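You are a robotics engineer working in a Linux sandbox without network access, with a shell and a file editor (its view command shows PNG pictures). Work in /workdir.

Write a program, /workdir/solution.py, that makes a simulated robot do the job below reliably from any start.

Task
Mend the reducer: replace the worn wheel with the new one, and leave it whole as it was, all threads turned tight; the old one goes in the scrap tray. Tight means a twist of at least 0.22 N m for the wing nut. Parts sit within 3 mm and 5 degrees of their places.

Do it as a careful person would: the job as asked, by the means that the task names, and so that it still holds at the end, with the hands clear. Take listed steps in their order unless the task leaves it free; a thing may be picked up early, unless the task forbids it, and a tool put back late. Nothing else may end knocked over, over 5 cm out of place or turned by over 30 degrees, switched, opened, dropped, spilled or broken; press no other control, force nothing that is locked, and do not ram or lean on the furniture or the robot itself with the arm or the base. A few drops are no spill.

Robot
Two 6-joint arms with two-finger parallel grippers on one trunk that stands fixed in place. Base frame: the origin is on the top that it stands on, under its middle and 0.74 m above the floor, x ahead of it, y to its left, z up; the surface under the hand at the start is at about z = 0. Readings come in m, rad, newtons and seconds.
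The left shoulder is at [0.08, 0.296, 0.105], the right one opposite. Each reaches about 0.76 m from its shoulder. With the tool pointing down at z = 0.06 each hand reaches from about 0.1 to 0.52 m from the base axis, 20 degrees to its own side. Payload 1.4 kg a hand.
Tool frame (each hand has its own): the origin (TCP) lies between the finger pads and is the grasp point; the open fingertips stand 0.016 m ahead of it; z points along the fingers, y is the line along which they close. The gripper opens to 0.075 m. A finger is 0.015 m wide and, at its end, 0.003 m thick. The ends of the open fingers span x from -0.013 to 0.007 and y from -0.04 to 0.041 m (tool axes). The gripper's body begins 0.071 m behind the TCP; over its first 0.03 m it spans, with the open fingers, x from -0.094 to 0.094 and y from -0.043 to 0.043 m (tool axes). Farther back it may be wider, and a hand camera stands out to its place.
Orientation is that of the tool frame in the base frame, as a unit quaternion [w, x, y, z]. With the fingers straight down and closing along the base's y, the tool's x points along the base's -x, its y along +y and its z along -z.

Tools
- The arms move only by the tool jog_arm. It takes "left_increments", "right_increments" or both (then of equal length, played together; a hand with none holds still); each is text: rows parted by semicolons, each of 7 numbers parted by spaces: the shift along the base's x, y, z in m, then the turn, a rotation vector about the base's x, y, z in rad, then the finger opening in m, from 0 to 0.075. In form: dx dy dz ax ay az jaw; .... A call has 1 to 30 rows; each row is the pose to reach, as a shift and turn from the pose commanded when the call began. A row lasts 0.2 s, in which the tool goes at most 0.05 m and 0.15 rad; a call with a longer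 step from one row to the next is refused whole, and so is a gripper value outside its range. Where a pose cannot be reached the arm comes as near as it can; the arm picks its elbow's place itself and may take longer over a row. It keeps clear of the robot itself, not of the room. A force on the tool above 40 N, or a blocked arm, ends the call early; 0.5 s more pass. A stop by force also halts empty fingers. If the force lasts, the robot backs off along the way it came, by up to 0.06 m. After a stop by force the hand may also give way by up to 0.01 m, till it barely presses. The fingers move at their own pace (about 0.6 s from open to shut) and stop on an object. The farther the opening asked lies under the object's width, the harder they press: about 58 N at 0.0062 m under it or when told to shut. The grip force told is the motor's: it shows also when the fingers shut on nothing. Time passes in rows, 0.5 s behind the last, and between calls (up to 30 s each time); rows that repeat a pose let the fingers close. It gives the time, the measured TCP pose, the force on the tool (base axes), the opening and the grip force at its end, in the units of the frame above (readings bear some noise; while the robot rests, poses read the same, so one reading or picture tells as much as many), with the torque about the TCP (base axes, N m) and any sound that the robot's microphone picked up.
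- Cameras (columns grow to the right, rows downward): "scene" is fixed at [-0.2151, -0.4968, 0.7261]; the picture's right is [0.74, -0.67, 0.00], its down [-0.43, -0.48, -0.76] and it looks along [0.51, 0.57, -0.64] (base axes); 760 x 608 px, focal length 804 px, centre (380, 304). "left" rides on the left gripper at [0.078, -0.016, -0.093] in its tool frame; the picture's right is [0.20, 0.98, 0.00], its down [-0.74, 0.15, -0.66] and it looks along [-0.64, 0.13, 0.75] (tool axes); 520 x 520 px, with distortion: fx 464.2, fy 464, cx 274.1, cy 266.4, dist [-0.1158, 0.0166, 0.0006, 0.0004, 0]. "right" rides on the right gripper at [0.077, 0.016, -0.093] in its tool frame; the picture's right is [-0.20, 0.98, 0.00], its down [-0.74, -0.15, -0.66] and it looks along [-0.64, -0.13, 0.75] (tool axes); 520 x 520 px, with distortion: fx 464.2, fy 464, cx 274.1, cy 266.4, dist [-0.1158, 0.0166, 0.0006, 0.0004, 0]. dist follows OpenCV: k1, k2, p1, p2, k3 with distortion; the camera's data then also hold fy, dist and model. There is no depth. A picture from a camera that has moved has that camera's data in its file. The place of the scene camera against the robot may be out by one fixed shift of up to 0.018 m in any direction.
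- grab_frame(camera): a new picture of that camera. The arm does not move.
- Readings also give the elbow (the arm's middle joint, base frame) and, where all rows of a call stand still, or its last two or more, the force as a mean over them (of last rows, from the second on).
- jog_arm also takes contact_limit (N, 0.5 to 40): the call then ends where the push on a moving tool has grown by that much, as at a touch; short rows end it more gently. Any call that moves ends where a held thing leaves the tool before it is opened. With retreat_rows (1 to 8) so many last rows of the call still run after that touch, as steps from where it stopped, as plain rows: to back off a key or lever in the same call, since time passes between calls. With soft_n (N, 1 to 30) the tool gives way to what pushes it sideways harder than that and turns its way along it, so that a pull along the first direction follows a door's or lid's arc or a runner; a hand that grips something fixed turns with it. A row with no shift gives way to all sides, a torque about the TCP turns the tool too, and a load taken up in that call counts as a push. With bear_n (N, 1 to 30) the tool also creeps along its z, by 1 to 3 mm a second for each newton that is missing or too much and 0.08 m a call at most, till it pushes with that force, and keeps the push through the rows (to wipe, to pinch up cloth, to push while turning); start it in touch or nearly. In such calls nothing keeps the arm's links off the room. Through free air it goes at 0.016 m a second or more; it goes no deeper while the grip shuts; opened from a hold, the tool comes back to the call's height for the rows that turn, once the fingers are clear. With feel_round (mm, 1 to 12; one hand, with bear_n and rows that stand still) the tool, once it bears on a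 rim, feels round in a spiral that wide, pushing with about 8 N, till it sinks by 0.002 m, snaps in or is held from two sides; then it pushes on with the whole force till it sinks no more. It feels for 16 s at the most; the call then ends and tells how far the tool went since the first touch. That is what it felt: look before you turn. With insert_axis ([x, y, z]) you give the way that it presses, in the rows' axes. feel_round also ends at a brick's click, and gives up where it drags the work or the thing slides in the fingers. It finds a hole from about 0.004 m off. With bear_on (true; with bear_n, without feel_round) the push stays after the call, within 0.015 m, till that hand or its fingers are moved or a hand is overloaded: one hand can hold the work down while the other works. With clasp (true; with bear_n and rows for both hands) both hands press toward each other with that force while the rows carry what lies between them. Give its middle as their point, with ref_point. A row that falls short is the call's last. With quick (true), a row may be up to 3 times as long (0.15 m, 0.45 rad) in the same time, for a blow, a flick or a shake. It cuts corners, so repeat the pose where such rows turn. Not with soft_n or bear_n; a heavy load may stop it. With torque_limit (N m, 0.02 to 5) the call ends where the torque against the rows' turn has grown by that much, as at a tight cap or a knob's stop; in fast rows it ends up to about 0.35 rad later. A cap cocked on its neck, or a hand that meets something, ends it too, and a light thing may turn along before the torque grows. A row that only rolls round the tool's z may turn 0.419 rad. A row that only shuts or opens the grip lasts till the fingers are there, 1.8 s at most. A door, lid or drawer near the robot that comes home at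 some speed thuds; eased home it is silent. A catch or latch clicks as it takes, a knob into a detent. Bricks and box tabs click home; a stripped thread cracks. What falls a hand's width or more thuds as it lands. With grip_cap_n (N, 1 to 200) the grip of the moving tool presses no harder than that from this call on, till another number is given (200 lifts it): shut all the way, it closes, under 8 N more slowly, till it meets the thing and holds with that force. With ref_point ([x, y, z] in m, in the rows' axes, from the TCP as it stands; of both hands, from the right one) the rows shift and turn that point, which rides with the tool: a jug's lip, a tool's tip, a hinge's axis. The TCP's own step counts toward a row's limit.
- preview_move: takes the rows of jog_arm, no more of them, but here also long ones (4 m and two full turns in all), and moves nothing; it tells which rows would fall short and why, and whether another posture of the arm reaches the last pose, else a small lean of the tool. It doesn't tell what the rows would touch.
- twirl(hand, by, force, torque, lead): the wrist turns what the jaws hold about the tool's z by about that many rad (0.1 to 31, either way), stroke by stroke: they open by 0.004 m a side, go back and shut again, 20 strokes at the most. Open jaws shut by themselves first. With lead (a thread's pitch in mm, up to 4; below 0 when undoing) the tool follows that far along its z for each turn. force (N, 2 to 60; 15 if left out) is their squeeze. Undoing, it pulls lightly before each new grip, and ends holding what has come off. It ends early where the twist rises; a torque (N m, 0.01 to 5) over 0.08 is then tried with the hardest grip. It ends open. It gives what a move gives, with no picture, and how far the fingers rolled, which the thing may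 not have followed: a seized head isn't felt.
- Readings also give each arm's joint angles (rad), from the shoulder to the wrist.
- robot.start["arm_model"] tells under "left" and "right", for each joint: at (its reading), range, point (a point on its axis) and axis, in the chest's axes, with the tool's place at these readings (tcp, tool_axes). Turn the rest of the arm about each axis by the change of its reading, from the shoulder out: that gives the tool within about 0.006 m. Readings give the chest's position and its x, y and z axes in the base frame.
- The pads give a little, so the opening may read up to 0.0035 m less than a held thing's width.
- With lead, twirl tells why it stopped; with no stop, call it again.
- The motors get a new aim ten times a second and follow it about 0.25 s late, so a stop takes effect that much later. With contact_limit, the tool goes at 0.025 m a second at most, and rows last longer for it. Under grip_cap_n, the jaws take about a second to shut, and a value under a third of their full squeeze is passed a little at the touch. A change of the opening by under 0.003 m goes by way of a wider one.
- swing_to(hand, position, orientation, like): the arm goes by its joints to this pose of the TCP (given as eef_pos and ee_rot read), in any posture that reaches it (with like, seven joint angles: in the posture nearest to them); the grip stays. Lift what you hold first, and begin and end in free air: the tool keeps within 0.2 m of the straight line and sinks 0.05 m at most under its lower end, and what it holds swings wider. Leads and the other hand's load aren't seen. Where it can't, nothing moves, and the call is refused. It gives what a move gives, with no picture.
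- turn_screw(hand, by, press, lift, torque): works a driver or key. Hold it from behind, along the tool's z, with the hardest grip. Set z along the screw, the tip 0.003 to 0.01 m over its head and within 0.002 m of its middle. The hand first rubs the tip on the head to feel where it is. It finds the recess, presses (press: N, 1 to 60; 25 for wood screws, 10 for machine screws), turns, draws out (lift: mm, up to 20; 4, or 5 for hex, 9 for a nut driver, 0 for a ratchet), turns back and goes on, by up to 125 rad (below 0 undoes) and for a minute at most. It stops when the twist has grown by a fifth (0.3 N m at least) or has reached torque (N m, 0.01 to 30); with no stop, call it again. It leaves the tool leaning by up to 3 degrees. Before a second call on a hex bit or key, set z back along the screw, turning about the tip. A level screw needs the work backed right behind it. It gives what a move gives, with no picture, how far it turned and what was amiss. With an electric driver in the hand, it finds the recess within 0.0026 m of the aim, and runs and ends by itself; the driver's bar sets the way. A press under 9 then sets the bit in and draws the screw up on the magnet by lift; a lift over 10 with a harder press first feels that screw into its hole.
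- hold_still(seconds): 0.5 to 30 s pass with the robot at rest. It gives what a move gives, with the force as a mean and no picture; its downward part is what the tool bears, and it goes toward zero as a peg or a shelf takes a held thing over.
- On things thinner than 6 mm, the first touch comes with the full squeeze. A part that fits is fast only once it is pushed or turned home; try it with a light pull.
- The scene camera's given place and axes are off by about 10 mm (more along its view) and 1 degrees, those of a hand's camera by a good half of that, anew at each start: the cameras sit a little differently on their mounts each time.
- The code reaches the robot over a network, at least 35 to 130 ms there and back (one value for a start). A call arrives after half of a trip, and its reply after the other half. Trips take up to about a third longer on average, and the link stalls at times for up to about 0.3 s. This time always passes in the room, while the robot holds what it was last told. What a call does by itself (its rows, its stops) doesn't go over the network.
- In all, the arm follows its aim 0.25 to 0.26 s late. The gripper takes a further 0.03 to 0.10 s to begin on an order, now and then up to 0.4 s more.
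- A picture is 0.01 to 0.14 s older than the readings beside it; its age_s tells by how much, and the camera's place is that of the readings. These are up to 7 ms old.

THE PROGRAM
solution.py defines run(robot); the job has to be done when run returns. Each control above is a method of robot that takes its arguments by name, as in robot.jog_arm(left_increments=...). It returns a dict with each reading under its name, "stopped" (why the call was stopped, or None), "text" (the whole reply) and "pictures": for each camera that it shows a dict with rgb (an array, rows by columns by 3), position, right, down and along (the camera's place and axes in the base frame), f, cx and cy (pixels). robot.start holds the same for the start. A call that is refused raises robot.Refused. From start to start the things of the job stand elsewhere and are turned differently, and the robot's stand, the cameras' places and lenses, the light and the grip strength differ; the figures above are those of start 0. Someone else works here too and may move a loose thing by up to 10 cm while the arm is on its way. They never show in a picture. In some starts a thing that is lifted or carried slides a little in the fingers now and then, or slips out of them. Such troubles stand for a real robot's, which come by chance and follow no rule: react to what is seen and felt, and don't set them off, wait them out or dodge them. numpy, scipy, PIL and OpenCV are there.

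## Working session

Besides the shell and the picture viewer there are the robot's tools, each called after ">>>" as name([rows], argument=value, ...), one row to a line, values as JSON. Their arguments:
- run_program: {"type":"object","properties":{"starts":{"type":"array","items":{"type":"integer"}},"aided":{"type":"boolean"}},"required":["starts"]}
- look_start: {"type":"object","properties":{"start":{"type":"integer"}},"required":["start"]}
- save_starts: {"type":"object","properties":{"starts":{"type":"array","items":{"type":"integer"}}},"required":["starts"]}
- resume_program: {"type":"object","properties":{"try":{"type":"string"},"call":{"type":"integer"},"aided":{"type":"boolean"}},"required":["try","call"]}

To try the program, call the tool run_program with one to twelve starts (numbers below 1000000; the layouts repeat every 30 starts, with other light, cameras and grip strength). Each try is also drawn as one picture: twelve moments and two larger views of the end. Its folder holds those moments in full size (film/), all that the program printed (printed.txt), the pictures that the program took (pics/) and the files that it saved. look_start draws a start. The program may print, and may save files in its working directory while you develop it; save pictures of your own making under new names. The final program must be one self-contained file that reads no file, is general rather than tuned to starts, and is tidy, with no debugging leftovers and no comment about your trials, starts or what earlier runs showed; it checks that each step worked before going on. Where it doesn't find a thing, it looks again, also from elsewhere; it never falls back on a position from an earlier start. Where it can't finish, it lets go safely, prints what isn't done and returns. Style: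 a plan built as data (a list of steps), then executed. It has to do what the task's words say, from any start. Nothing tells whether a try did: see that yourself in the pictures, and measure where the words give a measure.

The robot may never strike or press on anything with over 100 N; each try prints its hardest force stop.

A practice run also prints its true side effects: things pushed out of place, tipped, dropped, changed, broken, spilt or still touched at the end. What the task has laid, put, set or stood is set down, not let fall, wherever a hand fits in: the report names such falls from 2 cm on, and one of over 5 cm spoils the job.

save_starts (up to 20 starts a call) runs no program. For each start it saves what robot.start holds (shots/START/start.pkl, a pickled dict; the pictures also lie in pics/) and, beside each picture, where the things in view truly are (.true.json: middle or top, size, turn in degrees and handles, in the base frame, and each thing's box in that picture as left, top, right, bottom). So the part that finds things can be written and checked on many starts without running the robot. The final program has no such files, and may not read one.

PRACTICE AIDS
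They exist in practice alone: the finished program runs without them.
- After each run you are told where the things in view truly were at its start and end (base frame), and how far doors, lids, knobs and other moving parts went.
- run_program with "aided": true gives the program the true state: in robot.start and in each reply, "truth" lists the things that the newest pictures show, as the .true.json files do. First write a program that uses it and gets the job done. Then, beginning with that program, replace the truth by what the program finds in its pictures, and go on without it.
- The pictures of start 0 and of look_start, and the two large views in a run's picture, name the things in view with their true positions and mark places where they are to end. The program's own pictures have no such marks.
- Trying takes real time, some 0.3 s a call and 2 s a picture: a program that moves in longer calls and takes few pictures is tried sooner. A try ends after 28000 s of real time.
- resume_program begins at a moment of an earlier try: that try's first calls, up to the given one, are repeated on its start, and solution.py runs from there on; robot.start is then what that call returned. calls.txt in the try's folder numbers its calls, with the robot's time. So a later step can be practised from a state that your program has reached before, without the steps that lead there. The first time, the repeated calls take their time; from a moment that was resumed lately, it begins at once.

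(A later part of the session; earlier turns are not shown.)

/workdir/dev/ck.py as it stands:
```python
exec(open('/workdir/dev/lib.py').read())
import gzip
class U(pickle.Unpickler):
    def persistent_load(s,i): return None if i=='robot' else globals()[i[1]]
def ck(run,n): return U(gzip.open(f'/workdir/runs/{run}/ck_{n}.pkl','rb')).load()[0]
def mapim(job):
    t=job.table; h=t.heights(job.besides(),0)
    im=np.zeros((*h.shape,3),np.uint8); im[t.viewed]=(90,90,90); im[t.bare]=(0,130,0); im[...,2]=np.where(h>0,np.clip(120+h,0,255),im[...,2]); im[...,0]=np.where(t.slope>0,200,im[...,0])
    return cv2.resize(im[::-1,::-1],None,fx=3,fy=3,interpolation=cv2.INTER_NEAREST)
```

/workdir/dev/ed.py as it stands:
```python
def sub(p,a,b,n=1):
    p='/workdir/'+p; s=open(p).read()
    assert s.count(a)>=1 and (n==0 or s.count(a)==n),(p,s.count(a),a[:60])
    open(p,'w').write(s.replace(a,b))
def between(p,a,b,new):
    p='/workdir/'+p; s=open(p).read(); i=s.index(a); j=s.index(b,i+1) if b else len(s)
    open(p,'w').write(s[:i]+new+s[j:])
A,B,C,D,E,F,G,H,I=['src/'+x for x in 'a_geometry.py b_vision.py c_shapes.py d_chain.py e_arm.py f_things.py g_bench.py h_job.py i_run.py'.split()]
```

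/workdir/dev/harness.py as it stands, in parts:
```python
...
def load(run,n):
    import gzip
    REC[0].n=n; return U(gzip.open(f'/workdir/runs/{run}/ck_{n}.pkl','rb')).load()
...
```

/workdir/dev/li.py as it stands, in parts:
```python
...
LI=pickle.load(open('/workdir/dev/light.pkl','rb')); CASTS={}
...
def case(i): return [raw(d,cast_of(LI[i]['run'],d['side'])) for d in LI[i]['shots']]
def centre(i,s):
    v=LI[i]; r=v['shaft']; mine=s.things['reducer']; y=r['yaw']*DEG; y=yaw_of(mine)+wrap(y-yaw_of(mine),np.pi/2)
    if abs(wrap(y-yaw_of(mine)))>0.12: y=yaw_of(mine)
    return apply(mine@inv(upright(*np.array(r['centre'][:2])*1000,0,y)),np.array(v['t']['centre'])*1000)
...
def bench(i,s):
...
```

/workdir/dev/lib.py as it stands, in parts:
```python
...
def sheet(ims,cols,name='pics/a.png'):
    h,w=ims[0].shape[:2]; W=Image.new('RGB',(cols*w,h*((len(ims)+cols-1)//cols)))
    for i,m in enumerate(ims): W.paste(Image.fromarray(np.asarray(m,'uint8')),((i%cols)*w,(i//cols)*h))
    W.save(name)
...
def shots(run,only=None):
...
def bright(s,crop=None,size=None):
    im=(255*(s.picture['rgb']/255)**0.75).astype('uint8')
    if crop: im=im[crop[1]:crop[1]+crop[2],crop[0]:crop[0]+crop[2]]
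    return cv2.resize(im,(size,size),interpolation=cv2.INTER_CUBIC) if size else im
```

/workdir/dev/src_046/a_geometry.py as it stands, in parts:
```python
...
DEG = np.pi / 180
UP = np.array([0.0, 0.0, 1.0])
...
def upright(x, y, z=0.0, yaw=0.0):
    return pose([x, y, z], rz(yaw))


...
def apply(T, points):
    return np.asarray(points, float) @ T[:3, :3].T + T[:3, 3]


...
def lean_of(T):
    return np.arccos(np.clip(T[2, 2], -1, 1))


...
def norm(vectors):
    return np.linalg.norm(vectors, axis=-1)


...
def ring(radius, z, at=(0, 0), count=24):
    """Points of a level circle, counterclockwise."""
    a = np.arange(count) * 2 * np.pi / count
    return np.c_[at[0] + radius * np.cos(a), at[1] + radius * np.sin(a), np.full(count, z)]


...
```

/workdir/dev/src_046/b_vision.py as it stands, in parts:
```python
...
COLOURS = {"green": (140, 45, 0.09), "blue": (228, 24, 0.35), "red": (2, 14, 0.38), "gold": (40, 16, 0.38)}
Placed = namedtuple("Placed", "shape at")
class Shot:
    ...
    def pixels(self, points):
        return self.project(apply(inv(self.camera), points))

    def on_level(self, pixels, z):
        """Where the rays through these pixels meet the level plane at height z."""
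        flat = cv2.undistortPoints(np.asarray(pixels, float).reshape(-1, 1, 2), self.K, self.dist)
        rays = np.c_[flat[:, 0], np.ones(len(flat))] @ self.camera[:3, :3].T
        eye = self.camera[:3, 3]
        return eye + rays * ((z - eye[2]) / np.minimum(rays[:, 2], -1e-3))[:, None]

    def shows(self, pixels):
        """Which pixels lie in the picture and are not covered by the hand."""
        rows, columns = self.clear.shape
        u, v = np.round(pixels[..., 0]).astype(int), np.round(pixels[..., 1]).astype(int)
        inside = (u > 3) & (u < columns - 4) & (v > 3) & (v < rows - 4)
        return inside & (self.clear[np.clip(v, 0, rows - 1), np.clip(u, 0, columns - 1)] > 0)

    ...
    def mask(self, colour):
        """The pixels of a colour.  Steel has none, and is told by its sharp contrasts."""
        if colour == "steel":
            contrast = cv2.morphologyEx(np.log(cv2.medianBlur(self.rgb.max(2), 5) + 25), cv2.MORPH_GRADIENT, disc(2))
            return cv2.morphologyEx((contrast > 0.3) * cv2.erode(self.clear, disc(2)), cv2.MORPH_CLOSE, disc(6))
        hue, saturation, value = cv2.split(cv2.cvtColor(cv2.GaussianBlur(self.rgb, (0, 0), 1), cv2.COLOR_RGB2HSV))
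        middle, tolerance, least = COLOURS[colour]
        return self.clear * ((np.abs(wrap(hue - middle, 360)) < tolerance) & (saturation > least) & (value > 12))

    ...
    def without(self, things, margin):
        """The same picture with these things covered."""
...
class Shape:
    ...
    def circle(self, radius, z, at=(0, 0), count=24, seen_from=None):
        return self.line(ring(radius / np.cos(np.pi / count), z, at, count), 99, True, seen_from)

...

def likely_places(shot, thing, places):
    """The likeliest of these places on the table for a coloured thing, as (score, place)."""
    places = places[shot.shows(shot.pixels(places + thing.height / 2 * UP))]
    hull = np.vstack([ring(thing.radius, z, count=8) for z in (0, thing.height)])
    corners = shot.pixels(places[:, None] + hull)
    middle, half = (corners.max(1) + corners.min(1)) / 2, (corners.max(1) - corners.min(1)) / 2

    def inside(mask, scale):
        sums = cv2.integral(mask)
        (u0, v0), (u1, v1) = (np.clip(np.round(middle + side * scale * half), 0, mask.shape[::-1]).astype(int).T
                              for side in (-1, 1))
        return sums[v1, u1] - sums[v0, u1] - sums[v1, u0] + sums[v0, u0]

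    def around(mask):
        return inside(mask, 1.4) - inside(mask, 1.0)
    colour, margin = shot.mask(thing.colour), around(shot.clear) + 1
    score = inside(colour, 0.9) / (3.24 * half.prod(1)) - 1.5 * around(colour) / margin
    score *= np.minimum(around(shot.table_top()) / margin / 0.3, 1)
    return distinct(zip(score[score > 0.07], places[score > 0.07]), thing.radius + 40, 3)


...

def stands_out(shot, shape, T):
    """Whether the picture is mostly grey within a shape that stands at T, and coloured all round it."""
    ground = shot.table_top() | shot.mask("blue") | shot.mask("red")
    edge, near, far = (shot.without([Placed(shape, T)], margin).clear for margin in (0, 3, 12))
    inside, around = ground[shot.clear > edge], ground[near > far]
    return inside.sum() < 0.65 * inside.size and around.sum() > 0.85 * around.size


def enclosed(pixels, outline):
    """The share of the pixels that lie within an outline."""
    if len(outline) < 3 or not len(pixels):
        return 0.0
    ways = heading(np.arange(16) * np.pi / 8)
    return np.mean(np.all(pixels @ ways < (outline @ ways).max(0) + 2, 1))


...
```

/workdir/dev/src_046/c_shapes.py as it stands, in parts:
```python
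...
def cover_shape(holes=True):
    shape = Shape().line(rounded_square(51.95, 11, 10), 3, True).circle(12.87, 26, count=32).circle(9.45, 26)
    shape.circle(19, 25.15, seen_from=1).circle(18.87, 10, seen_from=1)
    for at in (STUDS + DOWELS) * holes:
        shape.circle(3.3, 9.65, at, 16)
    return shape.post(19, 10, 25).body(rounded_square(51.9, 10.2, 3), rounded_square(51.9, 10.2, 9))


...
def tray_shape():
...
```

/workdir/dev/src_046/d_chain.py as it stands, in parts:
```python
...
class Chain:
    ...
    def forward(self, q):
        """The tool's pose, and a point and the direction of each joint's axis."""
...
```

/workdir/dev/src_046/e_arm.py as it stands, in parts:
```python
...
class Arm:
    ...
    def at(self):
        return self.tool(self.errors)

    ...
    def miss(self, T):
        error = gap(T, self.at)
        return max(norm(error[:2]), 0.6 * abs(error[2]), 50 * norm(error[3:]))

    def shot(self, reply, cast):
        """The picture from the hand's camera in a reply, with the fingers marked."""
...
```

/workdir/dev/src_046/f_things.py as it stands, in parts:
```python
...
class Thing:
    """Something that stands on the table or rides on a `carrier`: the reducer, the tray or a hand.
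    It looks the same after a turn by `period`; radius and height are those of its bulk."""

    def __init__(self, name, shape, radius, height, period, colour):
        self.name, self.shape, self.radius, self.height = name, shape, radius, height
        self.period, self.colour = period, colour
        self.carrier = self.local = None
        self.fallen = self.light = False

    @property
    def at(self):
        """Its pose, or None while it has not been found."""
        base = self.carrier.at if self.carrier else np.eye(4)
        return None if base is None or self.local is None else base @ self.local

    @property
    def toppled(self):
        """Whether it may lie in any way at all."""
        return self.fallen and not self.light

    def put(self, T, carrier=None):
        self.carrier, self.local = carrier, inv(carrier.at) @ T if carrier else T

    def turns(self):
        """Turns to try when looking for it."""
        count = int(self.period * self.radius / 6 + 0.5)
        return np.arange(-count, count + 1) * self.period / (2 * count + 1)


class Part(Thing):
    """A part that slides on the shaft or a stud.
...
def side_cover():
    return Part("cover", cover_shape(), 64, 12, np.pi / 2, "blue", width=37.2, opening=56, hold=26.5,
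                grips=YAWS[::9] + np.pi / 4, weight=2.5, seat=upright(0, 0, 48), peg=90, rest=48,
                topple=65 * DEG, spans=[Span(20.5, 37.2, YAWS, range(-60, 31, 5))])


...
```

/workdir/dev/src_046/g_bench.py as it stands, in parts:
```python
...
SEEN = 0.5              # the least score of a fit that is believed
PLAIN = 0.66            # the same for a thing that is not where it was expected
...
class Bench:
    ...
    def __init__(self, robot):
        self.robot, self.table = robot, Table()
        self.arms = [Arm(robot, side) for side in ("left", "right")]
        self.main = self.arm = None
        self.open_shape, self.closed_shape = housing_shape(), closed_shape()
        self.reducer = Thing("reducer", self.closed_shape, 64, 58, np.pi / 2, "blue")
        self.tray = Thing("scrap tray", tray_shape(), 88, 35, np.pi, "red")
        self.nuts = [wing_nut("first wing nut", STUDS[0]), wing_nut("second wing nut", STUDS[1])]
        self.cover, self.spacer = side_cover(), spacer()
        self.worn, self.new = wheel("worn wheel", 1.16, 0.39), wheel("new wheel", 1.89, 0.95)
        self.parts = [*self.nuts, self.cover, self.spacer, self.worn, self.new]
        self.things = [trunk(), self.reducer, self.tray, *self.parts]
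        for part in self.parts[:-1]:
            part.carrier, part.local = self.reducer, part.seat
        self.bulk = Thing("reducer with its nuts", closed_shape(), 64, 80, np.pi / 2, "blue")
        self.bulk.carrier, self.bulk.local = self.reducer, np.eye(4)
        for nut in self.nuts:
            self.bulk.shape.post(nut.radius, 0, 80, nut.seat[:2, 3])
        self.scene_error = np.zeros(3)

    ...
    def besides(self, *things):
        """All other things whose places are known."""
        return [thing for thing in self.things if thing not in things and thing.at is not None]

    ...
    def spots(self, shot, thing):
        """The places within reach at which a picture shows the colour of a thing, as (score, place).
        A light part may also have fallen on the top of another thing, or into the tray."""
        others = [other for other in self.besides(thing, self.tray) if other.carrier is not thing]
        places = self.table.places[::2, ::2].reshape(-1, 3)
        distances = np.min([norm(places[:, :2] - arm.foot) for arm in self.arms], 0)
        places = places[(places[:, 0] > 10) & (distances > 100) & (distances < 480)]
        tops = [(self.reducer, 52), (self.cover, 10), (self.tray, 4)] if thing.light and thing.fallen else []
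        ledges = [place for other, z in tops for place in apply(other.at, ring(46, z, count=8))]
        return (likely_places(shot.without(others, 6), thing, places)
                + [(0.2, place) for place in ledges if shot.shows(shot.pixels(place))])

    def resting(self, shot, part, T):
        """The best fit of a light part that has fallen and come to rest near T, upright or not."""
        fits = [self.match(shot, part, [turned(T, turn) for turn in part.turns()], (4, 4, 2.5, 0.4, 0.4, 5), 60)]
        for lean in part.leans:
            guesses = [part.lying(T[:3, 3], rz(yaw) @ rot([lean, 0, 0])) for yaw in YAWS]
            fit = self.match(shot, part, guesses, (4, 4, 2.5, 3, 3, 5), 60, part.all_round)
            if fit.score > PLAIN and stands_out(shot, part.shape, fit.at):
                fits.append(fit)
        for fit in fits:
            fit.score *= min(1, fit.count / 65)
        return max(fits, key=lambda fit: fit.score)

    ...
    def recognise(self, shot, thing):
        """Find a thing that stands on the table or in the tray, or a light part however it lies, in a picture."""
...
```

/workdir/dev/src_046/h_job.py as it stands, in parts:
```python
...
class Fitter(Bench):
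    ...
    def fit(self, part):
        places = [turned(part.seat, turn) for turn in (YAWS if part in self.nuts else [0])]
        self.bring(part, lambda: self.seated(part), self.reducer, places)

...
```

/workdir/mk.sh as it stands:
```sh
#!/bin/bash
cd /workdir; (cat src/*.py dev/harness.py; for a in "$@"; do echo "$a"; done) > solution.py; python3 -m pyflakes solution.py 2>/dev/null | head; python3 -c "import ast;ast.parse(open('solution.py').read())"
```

View /workdir/pics/a.png

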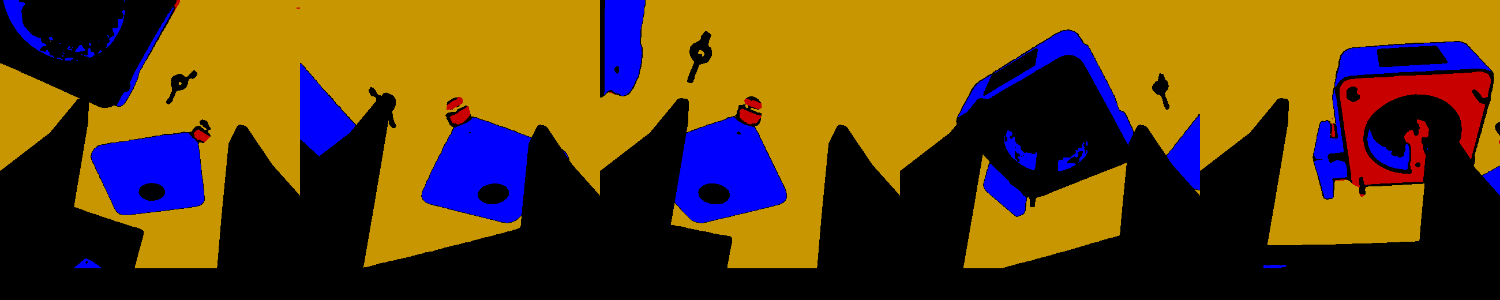

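```bash
cd /workdir && cat > /tmp/e.py <<'E'
exec(open('/workdir/dev/ed.py').read())
between(B,'def stands_out','def enclosed','''def stands_out(shot, shape, T):
    """Whether the picture is largely grey within a shape that stands at T, and coloured all round it."""
    grey = shot.mask("grey")
    edge, near, far = (shot.without([Placed(shape, T)], margin).clear for margin in (0, 3, 12))
    inside, around = grey[shot.clear > edge], grey[near > far]
    return inside.sum() > 0.4 * inside.size and around.sum() < 0.12 * around.size


''')
sub(B,'''        """The pixels of a colour.  Steel has none, and is told by its sharp contrasts."""
''','''        """The pixels of a colour.  Steel is as grey as glare, and is told from it by its sharp contrasts."""
        if colour == "grey":
            return self.clear - np.max([self.mask(name) for name in COLOURS], 0)
''')
sub(B,'''def likely_places(shot, thing, places):
    """The likeliest of these places on the table for a coloured thing, as (score, place)."""''','''def likely_places(shot, thing, colour, places):
    """The likeliest of these places on the table for a thing of a colour, as (score, place)."""''')
sub(B,'''    colour, margin = shot.mask(thing.colour), around(shot.clear) + 1
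    score = inside(colour, 0.9) / (3.24 * half.prod(1)) - 1.5 * around(colour) / margin
''','''    coloured, margin = shot.mask(colour), around(shot.clear) + 1
    score = inside(coloured, 0.9) / (3.24 * half.prod(1)) - 1.5 * around(coloured) / margin
''')
between(G,'        tops = [(self.reducer, 52)','    def resting','''        spots = likely_places(shot.without(others, 6), thing, thing.colour, places)
        if thing.light and thing.fallen:
            ledges = np.vstack([apply(other.at, other.ledges) for other in self.besides()])
            spots += likely_places(shot.without(others, 2), thing, "grey", places)
            spots += [(0.2, place) for place in ledges[shot.shows(shot.pixels(ledges))]]
        return spots

''')
sub(G,'''        A light part may also have fallen on the top of another thing, or into the tray."""''','''        A light part may also have fallen on another thing."""''')
sub(G,'''np.pi / 2, "blue")
        self.tray = Thing("scrap tray", tray_shape(), 88, 35, np.pi, "red")''','''np.pi / 2, "blue", ring(46, 52, count=8))
        self.tray = Thing("scrap tray", tray_shape(), 88, 35, np.pi, "red", ring(46, 4, count=8))''')
sub(F,'''    It looks the same after a turn by `period`; radius and height are those of its bulk."""

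    def __init__(self, name, shape, radius, height, period, colour):
''','''    It looks the same after a turn by `period`; radius and height are those of its bulk.
    `ledges` are the places on it at which a small part may come to rest."""

    def __init__(self, name, shape, radius, height, period, colour, ledges=()):
''')
sub(F,'self.period, self.colour = period, colour','self.period, self.colour, self.ledges = period, colour, np.reshape(ledges, (-1, 3))')
sub(F,'''    return Part("cover", cover_shape(), 64, 12, np.pi / 2, "blue", width''','''    ledges = [*ring(46, 10, count=8), 26 * UP]
    return Part("cover", cover_shape(), 64, 12, np.pi / 2, "blue", ledges, width''')
between(G,'            if fit.score > PLAIN and stands_out','        for fit in fits:','''            if fit.score > SEEN and stands_out(shot, part.shape, fit.at):
                fit.score = (fit.score + 0.85) / 2
                fits.append(fit)
''')
E
python3 /tmp/e.py && ./mk.sh && awk 'length>120' src/*.py; cat > dev/evallight.py <<'E'
exec(open('/workdir/dev/li.py').read())
import time
for i in map(int,sys.argv[1:]):
    o=[]
    for s in case(i)[:14]:
        job,part=bench(i,s); c=centre(i,s); vis=s.shows(s.pixels(c+ring(12,0,count=6))).mean()
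        cs=[c+np.subtract(t['centre'],LI[i]['t']['centre'])*1000 for t in s.truth if t['name']==LI[i]['t']['name'] and 'centre' in t]
        part.fallen=True; part.put(upright(*s.on_level([[270,200]],0)[0])); t0=time.time()
        ok=job.recognise(s,part); e=min(norm(apply(part.at,[0,0,part.height/2])-c) for c in cs)
        o.append('ok%.0f'%(lean_of(part.at)/DEG) if ok and e<5 else 'FALSE(%d l%.0f e%.0f)'%(s.n,lean_of(part.at)/DEG,e) if ok else 'miss(%d d%.0f)'%(s.n,norm(s.camera[:3,3]-c)) if vis>0.9 else '-')
    print(i,part.name[-6:],'tilt',LI[i]['t']['tilt'],'z%.0f'%c[2],*o)
E
(python3 dev/evallight.py 10 25 27 28 29 31 41 42 47 > /tmp/o1 &  python3 dev/evallight.py 34 38 40 50 52 55 57 > /tmp/o2; wait); cat /tmp/o1 /tmp/o2;  awk '/DROP second/{n++} n==2' runs/046_start384/log.txt | grep -v travel | cut -c1-190 | head -24
```

```text
10 ng nut tilt 90 z7 ok113 ok90 - - - ok113 - ok91 - - - - ok113 ok89
25 ng nut tilt 90 z7 ok90 ok90 ok89
27 ng nut tilt 114 z6 ok112 - ok113 -
28 spacer tilt 90 z11 ok91 ok92 ok90 ok92 ok90 ok89 - ok89 ok92 ok93 ok92 - - -
29 spacer tilt 34 z11 ok34 ok33 ok33 ok35 ok38 ok34 ok33 ok33 ok33 ok35 ok33 - - ok33
31 spacer tilt 0 z16 ok0 ok0 ok0 - - - ok0 ok0 - FALSE(337 l37 e413) ok0 ok0 - ok0
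41 spacer tilt 31 z11 ok33 ok34
42 spacer tilt 0 z16 - ok0 ok0
47 spacer tilt 90 z11 - miss(245 d322) FALSE(247 l88 e260) miss(249 d316) - - - - miss(266 d348) - FALSE(270 l93 e503) miss(272 d201) miss(274 d201) miss(276 d205)
34 spacer tilt 0 z6 ok0 ok0 - ok0 ok0 ok0
38 spacer tilt 0 z58 ok0 ok0 ok0 - - - - - FALSE(244 l91 e337) - FALSE(249 l94 e226) - - -
40 ng nut tilt 0 z11 ok0 ok0 ok0 ok0 ok0 ok0 ok0 ok0 ok0 ok0 ok0 ok0 ok0 ok0
50 spacer tilt 90 z11 miss(243 d241) ok90 ok88 ok88 ok89 miss(255 d243) ok95
52 ng nut tilt 0 z11 miss(623 d237) ok0 miss(629 d215) miss(633 d214) miss(637 d216) ok0 ok0 miss(649 d215) miss(653 d215) miss(657 d215) ok0
55 spacer tilt 90 z11 - ok90 ok93 ok93 ok86 - ok89 - - - ok90 ok88 - -
57 spacer tilt 0 z32 - ok0 ok0 ok0 ok0 - - - - - ok0 ok0 - -
[590 806s]   DROP second wing nut 74.40139898395935 row 22 76 66
[591 811s]   ! jog_arm: heard: thud
[591 811s]   !!!! TROUBLE test drop
[591 811s] recover  ...
[594 815s] recover 
[596 817s]  sight True sc 0.84 n191 reducer [222.4 150.9   0. ] y0.2 l0.0 TRUE [220 150 4] y180.0 l0
[596 817s]  on_peg False sc 0.16/0.17/0.20 n122 second wing nut [279.7 133.5  88. ] y-34.4 l0.0 TRUE [298 167 0] y-26.0 l0
[596 817s] fell_back False second wing nut [279.7 133.5  88. ] y-34.4 l0.0
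[596 817s] find second wing nut ...
[598 818s]  recognise False sc 0.47/0.34/0.27/0.00/0.00/0.00 n76 second wing nut [279.7 133.5   0. ] y-34.4 l0.0 TRUE [298 167 0] y-26.0 l0
[600 823s]  recognise False sc 0.28/0.27/0.26/0.00/0.00/0.00 n88 second wing nut [279.7 133.5   0. ] y-34.4 l0.0 TRUE [298 167 0] y-26.0 l0
[602 828s]  recognise True sc 0.30/0.39/0.31/0.36/0.30/0.37 n40 second wing nut [300.1 167.4  -0. ] y-25.5 l0.0 TRUE [298 167 0] y-26.0 l0
[602 828s] find True second wing nut [300.1 167.4  -0. ] y-25.5 l0.0
[604 828s] next_leg  second wing nut [300.1 167.4  -0. ] y-25.5 l0.0
[604 828s] find second wing nut ...
[606 832s]  recognise True sc 0.42/0.43/0.39/0.77/0.77/0.75 n61 second wing nut [300.4 168.4   0.4] y-26.7 l0.0 TRUE [298 167 0] y-26.0 l0
[606 832s] find True second wing nut [300.4 168.4   0.4] y-26.7 l0.0
[606 832s] stand_up second wing nut ...
[607 832s]  first_clear hand [299.6 172.4  20.2] y-34.9 l30.1 w 12.7 cost 1.48 of best 0.00 part tilt 30
[619 844s]   !!!! TROUBLE the fingers missed the second wing nut
[619 844s] recover  ...
[621 847s] recover 
[623 850s]  sight True sc 0.85 n189 reducer [222.4 150.8   0. ] y0.2 l0.0 TRUE [220 150 4] y180.0 l0
[623 850s]  on_peg False sc 0.18/0.22/0.22 n122 second wing nut [300.4 168.4   0.4] y-26.7 l0.0 TRUE [295 158 0] y-5.0 l0
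```

```bash
cd /workdir && grep -h -A3 -E "stand_up .* \.\.\." runs/046_*/log.txt | grep -E "first_clear|shut|TROUBLE" | cut -c1-150; cat > /tmp/a.py <<'E'
exec(open('/workdir/dev/li.py').read())
ims=[]
for i,n in((31,337),(47,247),(47,270),(38,244),(38,249)):
    s=next(s for s in case(i) if s.n==n); job,part=bench(i,s); part.fallen=True; part.put(upright(*s.on_level([[270,200]],0)[0])); job.recognise(s,part)
    im=bright(s).copy(); p=s.pixels(apply(part.at,[0,0,6])); cv2.circle(im,tuple(p.astype(int)),30,(255,255,0),2); ims.append(cv2.resize(im,(300,300))); print(part.at[:3,3],norm(part.at[:3,3]-s.camera[:3,3]))
S=shots('046_start384',range(607,620)); ims+=[bright(s,size=300) for s in S.values()]
sheet(ims,6)
M=[m for m in pickle.load(open('/workdir/runs/046_start384/moves.pkl','rb')) if 607<m['n']<=619]
job=ck('046_start384',0); ch=job.arms[0].chain
for m in M: print(m['n'],ch.forward(m['q'])[0][:3,3],None if np.isscalar(m['path'][-1]) else ch.forward(m['path'][-1])[0][:3,3],m['F'])
E
python3 /tmp/a.py
```

```text
[385 584s]  first_clear hand [268.1 227.3  23.7] y103.9 l38.3 w 20.9 cost 0.75 of best 0.16 part tilt 10
[390 595s]  shut  left hand [267.7 226.9  23.4] y104.2 l37.9 w 20.8 calls 1 spacer [277.8 224.4   4.6] y-99.8 l33.9
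[383 544s]  first_clear hand [302.1 219.7  27.8] y-41.4 l0.1 w 20.9 cost 0.02 of best 0.00 part tilt 0
[390 553s]  shut  left hand [302.3 219.7  27.1] y-41.5 l0.3 w 20.6 calls 1 spacer [301.8 220.3  10.3] y18.6 l0.3
[342 496s]  first_clear hand [285.  275.5  27.8] y-13.2 l0.1 w 20.9 cost 0.00 of best 0.00 part tilt 0
[347 503s]  shut  left hand [285.  275.4  28.5] y-13.1 l0.3 w 20.7 calls 1 spacer [285.7 275.2  10.6] y26.8 l0.4
[439 589s]  first_clear hand [226.  230.8  17.1] y38.7 l10.0 w 12.7 cost 0.20 of best 0.02 part tilt 10
[444 595s]  shut  left hand [224.1 231.   16.7] y39.0 l10.5 w 12.9 calls 1 first wing nut [224.2 229.8  -1. ] y-141.4 l0.3
[343 569s]  first_clear hand [264.5 104.7  72.2] y-10.4 l16.4 w 20.9 cost 0.28 of best 0.27 part tilt 30
[348 578s]   !!!! TROUBLE the fingers missed the spacer
[450 762s]  first_clear hand [261.2 107.4  73.4] y7.8 l12.2 w 20.9 cost 0.31 of best 0.25 part tilt 30
[455 772s]   !!!! TROUBLE the fingers missed the spacer
[472 800s]  first_clear hand [263.2 111.1  73.1] y-41.9 l30.2 w 20.9 cost 0.35 of best 0.25 part tilt 30
[478 809s]   !!!! TROUBLE the fingers missed the spacer
[581 775s]  first_clear hand [282.4 156.1  17.7] y-34.3 l0.0 w 12.7 cost 0.00 of best 0.00 part tilt 0
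[586 782s]  shut  left hand [281.4 155.3  18. ] y-34.2 l1.1 w 13.0 calls 1 second wing nut [282.1 154.9  -0.2] y145.6 l0.9
[251 399s]  !!!! TROUBLE the hand has no room for the spacer
[258 406s]  first_clear hand [260.6 241.7  25. ] y87.8 l44.2 w 20.9 cost 2.03 of best 0.94 part tilt 70
[264 415s]  shut  left hand [256.7 241.8  24.9] y86.0 l42.9 w 20.4 calls 1 spacer [260.9 229.6  10.1] y-7.5 l88.7
[560 767s]  first_clear hand [303.6 239.5  17.9] y-29.5 l20.0 w 12.7 cost 0.21 of best 0.01 part tilt 20
[567 775s]  shut  left hand [302.5 238.7  17.5] y-28.9 l18.7 w 12.7 calls 1 second wing nut [306.1 237.3   0.4] y-29.1 l0.9
[607 832s]  first_clear hand [299.6 172.4  20.2] y-34.9 l30.1 w 12.7 cost 1.48 of best 0.00 part tilt 30
[619 844s]   !!!! TROUBLE the fingers missed the second wing nut
[629 855s]  !!!! TROUBLE the hand has no room for the second wing nut
[637 861s]  !!!! TROUBLE the hand has no room for the second wing nut
[645 867s]  !!!! TROUBLE the hand has no room for the second wing nut
[653 873s]  !!!! TROUBLE the hand has no room for the second wing nut
[661 879s]  !!!! TROUBLE the hand has no room for the second wing nut
[471 600s]  first_clear hand [254.3 243.4  18.7] y-30.3 l0.0 w 12.7 cost 0.01 of best 0.01 part tilt 0
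[476 607s]  shut  left hand [254.3 243.9  18.3] y-30.1 l0.2 w 12.9 calls 1 first wing nut [255.5 244.1   0.8] y-30.0 l0.5
[364 511s]  first_clear hand [257.1 382.8  28.9] y25.3 l0.1 w 20.9 cost 0.00 of best 0.00 part tilt 0
[369 517s]  shut  left hand [256.  382.7  28.1] y25.3 l0.1 w 20.8 calls 1 spacer [256.8 382.9  11.4] y45.3 l0.4
[586 762s]  first_clear hand [325.1 287.   18.4] y-2.6 l20.0 w 12.7 cost 0.20 of best 0.00 part tilt 20
[591 767s]  shut  left hand [323.7 287.8  17.4] y-2.1 l18.8 w 12.7 calls 1 second wing nut [327.5 287.4   1.2] y177.7 l0.8
[531 788s]  first_clear hand [219.9  88.3  71.4] y-88.3 l24.1 w 20.9 cost 0.75 of best 0.60 part tilt 60
[537 798s]   !!!! TROUBLE the fingers missed the spacer
[631 948s]  first_clear hand [221.9  88.7  72.2] y-88.5 l23.3 w 20.9 cost 1.75 of best 1.16 part tilt 60
[637 958s]   !!!! TROUBLE the fingers missed the spacer
[646 969s]  first_clear hand [216.1  87.5  75.6] y-67.0 l47.4 w 20.9 cost 2.17 of best 1.21 part tilt 63
[653 980s]   !!!! TROUBLE the fingers missed the spacer
[731 1117s]  first_clear hand [219.2  88.3  71.8] y-88.4 l24.5 w 20.9 cost 2.76 of best 1.18 part tilt 60
[737 1128s]   !!!! TROUBLE the fingers missed the spacer
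[410 606s]  first_clear hand [316.6 307.2  28.1] y-4.3 l0.1 w 20.9 cost 0.00 of best 0.00 part tilt 0
[415 613s]  shut  left hand [316.  307.5  27.9] y-4.4 l0.6 w 20.8 calls 1 spacer [316.7 307.1  10.7] y35.7 l0.8
[476 696s]  first_clear hand [206.3  90.8  74.7] y-80.9 l36.0 w 20.9 cost 0.67 of best 0.50 part tilt 50
[483 706s]   !!!! TROUBLE the fingers missed the spacer
[492 716s]  first_clear hand [215.2  90.5  71.4] y-88.2 l23.4 w 20.9 cost 1.75 of best 1.17 part tilt 60
[498 726s]   !!!! TROUBLE the fingers missed the spacer
[507 736s]  first_clear hand [217.6  89.   75.8] y-86.2 l36.9 w 20.9 cost 2.87 of best 1.20 part tilt 60
[513 746s]   !!!! TROUBLE the fingers missed the spacer
[522 757s]  first_clear hand [217.2  89.6  76. ] y-66.0 l46.7 w 20.9 cost 3.16 of best 1.19 part tilt 63
[527 766s]   !!!! TROUBLE the fingers missed the spacer
[ 124.75 -112.52   12.83] 404.9818721384617
[327.94 -11.67  10.52] 391.02113637333514
[ 262.22 -237.89   11.53] 542.6842624919072
[ 249.31 -184.52   11.81] 495.3476117807516
[306.7  -68.46  10.62] 302.04959637613433
608 [294.8 184.7  44.8] [294.88 183.59  43.03] [3.3, -1.5, 0.8]
610 [294.2 176.3  32.7] [296.26 177.2   31.84] [-4.9, 0.7, 2.3]
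611 [297.5 170.1  27.5] [296.74 170.29  21.17] [-4.6, 2.7, 7.5]
612 [296.8 169.1  26.4] [296.66 170.18  21.13] [-5.2, 2.7, 9.7]
613 [297.3 169.4  25.9] [296.69 170.21  21.15] [-5.4, 3.0, 9.9]
614 [297.6 170.1  25.7] [296.74 170.32  21.15] [-7.8, 2.6, 9.8]
615 [297.4 169.6  25.6] [296.85 170.52  21.16] [-7.5, 1.9, 11.8]
616 [297.5 169.8  25.4] [296.85 170.51  21.17] [-8.1, 2.6, 11.8]
617 [298.  170.1  25.2] [296.87 170.56  21.18] [-7.0, 2.6, 12.6]
618 [298.2 170.   24.9] [296.91 170.63  21.19] [-7.4, 2.8, 12.9]
619 [299.3 168.3  27.4] None [-1.8, 0.5, 2.4]
```

View /workdir/pics/a.png

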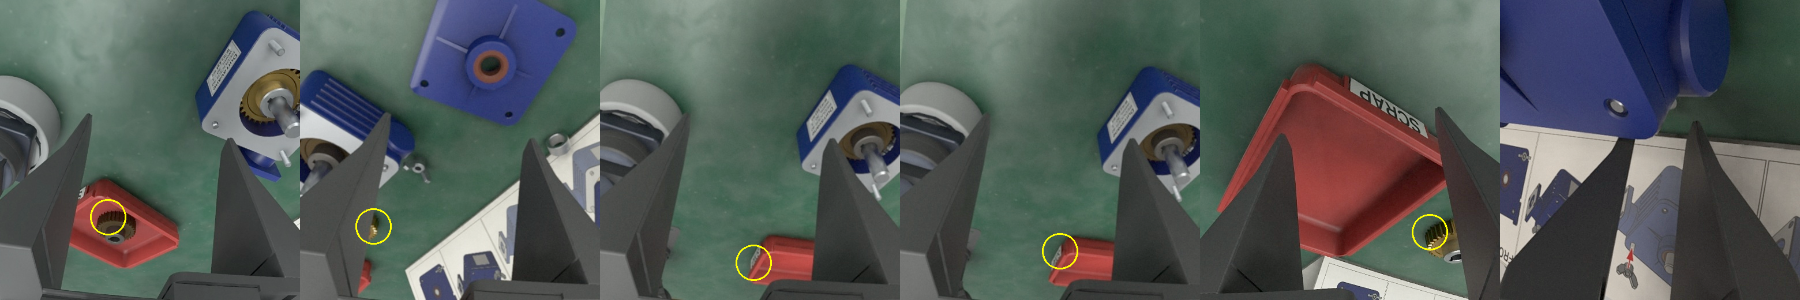

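```bash
cd /workdir && ls && ls src dev runs | head -150 && wc -l src/*.py && diff -r dev/src_046 src | head -200
```

```text
dev
layouts.txt
mk.sh
pics
runs
shots
solution.py
src
start0
dev:
bare.py
bundle.py
cams.pkl
ck.py
col.py
ctx.sh
drop.py
drop2.py
drop3.py
drop4.py
e1.py
e2.py
ed.py
evallight.py
evalslope.py
fall.py
final_035.py
final_044.py
fing.pkl
fing0.py
fing1.py
fric.py
fric2.py
fric3.py
harness.py
hous1.py
key.sh
kin.py
kin1.py
kin2.py
kp.py
late.py
li.py
lib.py
light.pkl
mounts.pkl
moved.py
mv.py
parts1.py
parts2.py
parts3.py
parts4.py
parts5.py
pnp0.py
prev.py
show.py
slides.py
split.py
src_029
src_031
src_033
src_035
src_044
src_046
src_old
src_tint
sw.py
sweeps.pkl
t_fall.py
t_hold.py
t_map.py
t_spot.py
tr.py
way.py
why.py
x.py

runs:
003_start0
004_start15
004_start23
004_start8
005_start15
005_start21
006_start15
007_start15
008_start15
009_start15
010_start15
011_start15
012_start15
013_start15
014_start15
015_start15
016_start15
017_start15
018_start15
019_start15
020_start15
021_start15
022_start15
022_start22
022_start4
023_start30
023_start31
023_start32
023_start33
023_start35
023_start38
023_start41
023_start43
023_start44
023_start52
023_start53
023_start56
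024_start63
024_start64
024_start68
024_start69
024_start70
024_start71
024_start73
024_start77
024_start78
024_start84
024_start87
024_start89
025_start63
026_start63
027_start63
028_start63
029_start101
029_start102
029_start106
029_start109
029_start110
029_start111
029_start115
029_start118
029_start131
029_start93
029_start96
029_start97
030_start140
030_start142
030_start143
030_start144
030_start146
030_start147
030_start149
030_start153
030_start154
030_start155
030_start156
030_start161
031_start150
031_start151
031_start152
031_start157
   130 src/a_geometry.py
   390 src/b_vision.py
   136 src/c_shapes.py
    43 src/d_chain.py
   264 src/e_arm.py
   185 src/f_things.py
   371 src/g_bench.py
   522 src/h_job.py
    50 src/i_run.py
  2091 total
diff -r dev/src_046/b_vision.py src/b_vision.py
55c55,57
<         """The pixels of a colour.  Steel has none, and is told by its sharp contrasts."""
---
>         """The pixels of a colour.  Steel is as grey as glare, and is told from it by its sharp contrasts."""
>         if colour == "grey":
>             return self.clear - np.max([self.mask(name) for name in COLOURS], 0)
288,289c290,291
< def likely_places(shot, thing, places):
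<     """The likeliest of these places on the table for a coloured thing, as (score, place)."""
---
> def likely_places(shot, thing, colour, places):
>     """The likeliest of these places on the table for a thing of a colour, as (score, place)."""
303,304c305,306
<     colour, margin = shot.mask(thing.colour), around(shot.clear) + 1
<     score = inside(colour, 0.9) / (3.24 * half.prod(1)) - 1.5 * around(colour) / margin
---
>     coloured, margin = shot.mask(colour), around(shot.clear) + 1
>     score = inside(coloured, 0.9) / (3.24 * half.prod(1)) - 1.5 * around(coloured) / margin
324,325c326,327
<     """Whether the picture is mostly grey within a shape that stands at T, and coloured all round it."""
<     ground = shot.table_top() | shot.mask("blue") | shot.mask("red")
---
>     """Whether the picture is largely grey within a shape that stands at T, and coloured all round it."""
>     grey = shot.mask("grey")
327,328c329,330
<     inside, around = ground[shot.clear > edge], ground[near > far]
<     return inside.sum() < 0.65 * inside.size and around.sum() > 0.85 * around.size
---
>     inside, around = grey[shot.clear > edge], grey[near > far]
>     return inside.sum() > 0.4 * inside.size and around.sum() < 0.12 * around.size
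diff -r dev/src_046/f_things.py src/f_things.py
13c13,14
<     It looks the same after a turn by `period`; radius and height are those of its bulk."""
---
>     It looks the same after a turn by `period`; radius and height are those of its bulk.
>     `ledges` are the places on it at which a small part may come to rest."""
15c16
<     def __init__(self, name, shape, radius, height, period, colour):
---
>     def __init__(self, name, shape, radius, height, period, colour, ledges=()):
17c18
<         self.period, self.colour = period, colour
---
>         self.period, self.colour, self.ledges = period, colour, np.reshape(ledges, (-1, 3))
97c98,99
<     return Part("cover", cover_shape(), 64, 12, np.pi / 2, "blue", width=37.2, opening=56, hold=26.5,
---
>     ledges = [*ring(46, 10, count=8), 26 * UP]
>     return Part("cover", cover_shape(), 64, 12, np.pi / 2, "blue", ledges, width=37.2, opening=56, hold=26.5,
diff -r dev/src_046/g_bench.py src/g_bench.py
18,19c18,19
<         self.reducer = Thing("reducer", self.closed_shape, 64, 58, np.pi / 2, "blue")
<         self.tray = Thing("scrap tray", tray_shape(), 88, 35, np.pi, "red")
---
>         self.reducer = Thing("reducer", self.closed_shape, 64, 58, np.pi / 2, "blue", ring(46, 52, count=8))
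>         self.tray = Thing("scrap tray", tray_shape(), 88, 35, np.pi, "red", ring(46, 4, count=8))
177c177
<         A light part may also have fallen on the top of another thing, or into the tray."""
---
>         A light part may also have fallen on another thing."""
182,185c182,187
<         tops = [(self.reducer, 52), (self.cover, 10), (self.tray, 4)] if thing.light and thing.fallen else []
<         ledges = [place for other, z in tops for place in apply(other.at, ring(46, z, count=8))]
<         return (likely_places(shot.without(others, 6), thing, places)
<                 + [(0.2, place) for place in ledges if shot.shows(shot.pixels(place))])
---
>         spots = likely_places(shot.without(others, 6), thing, thing.colour, places)
>         if thing.light and thing.fallen:
>             ledges = np.vstack([apply(other.at, other.ledges) for other in self.besides()])
>             spots += likely_places(shot.without(others, 2), thing, "grey", places)
>             spots += [(0.2, place) for place in ledges[shot.shows(shot.pixels(ledges))]]
>         return spots
193c195,196
<             if fit.score > PLAIN and stands_out(shot, part.shape, fit.at):
---
>             if fit.score > SEEN and stands_out(shot, part.shape, fit.at):
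>                 fit.score = (fit.score + 0.85) / 2
```

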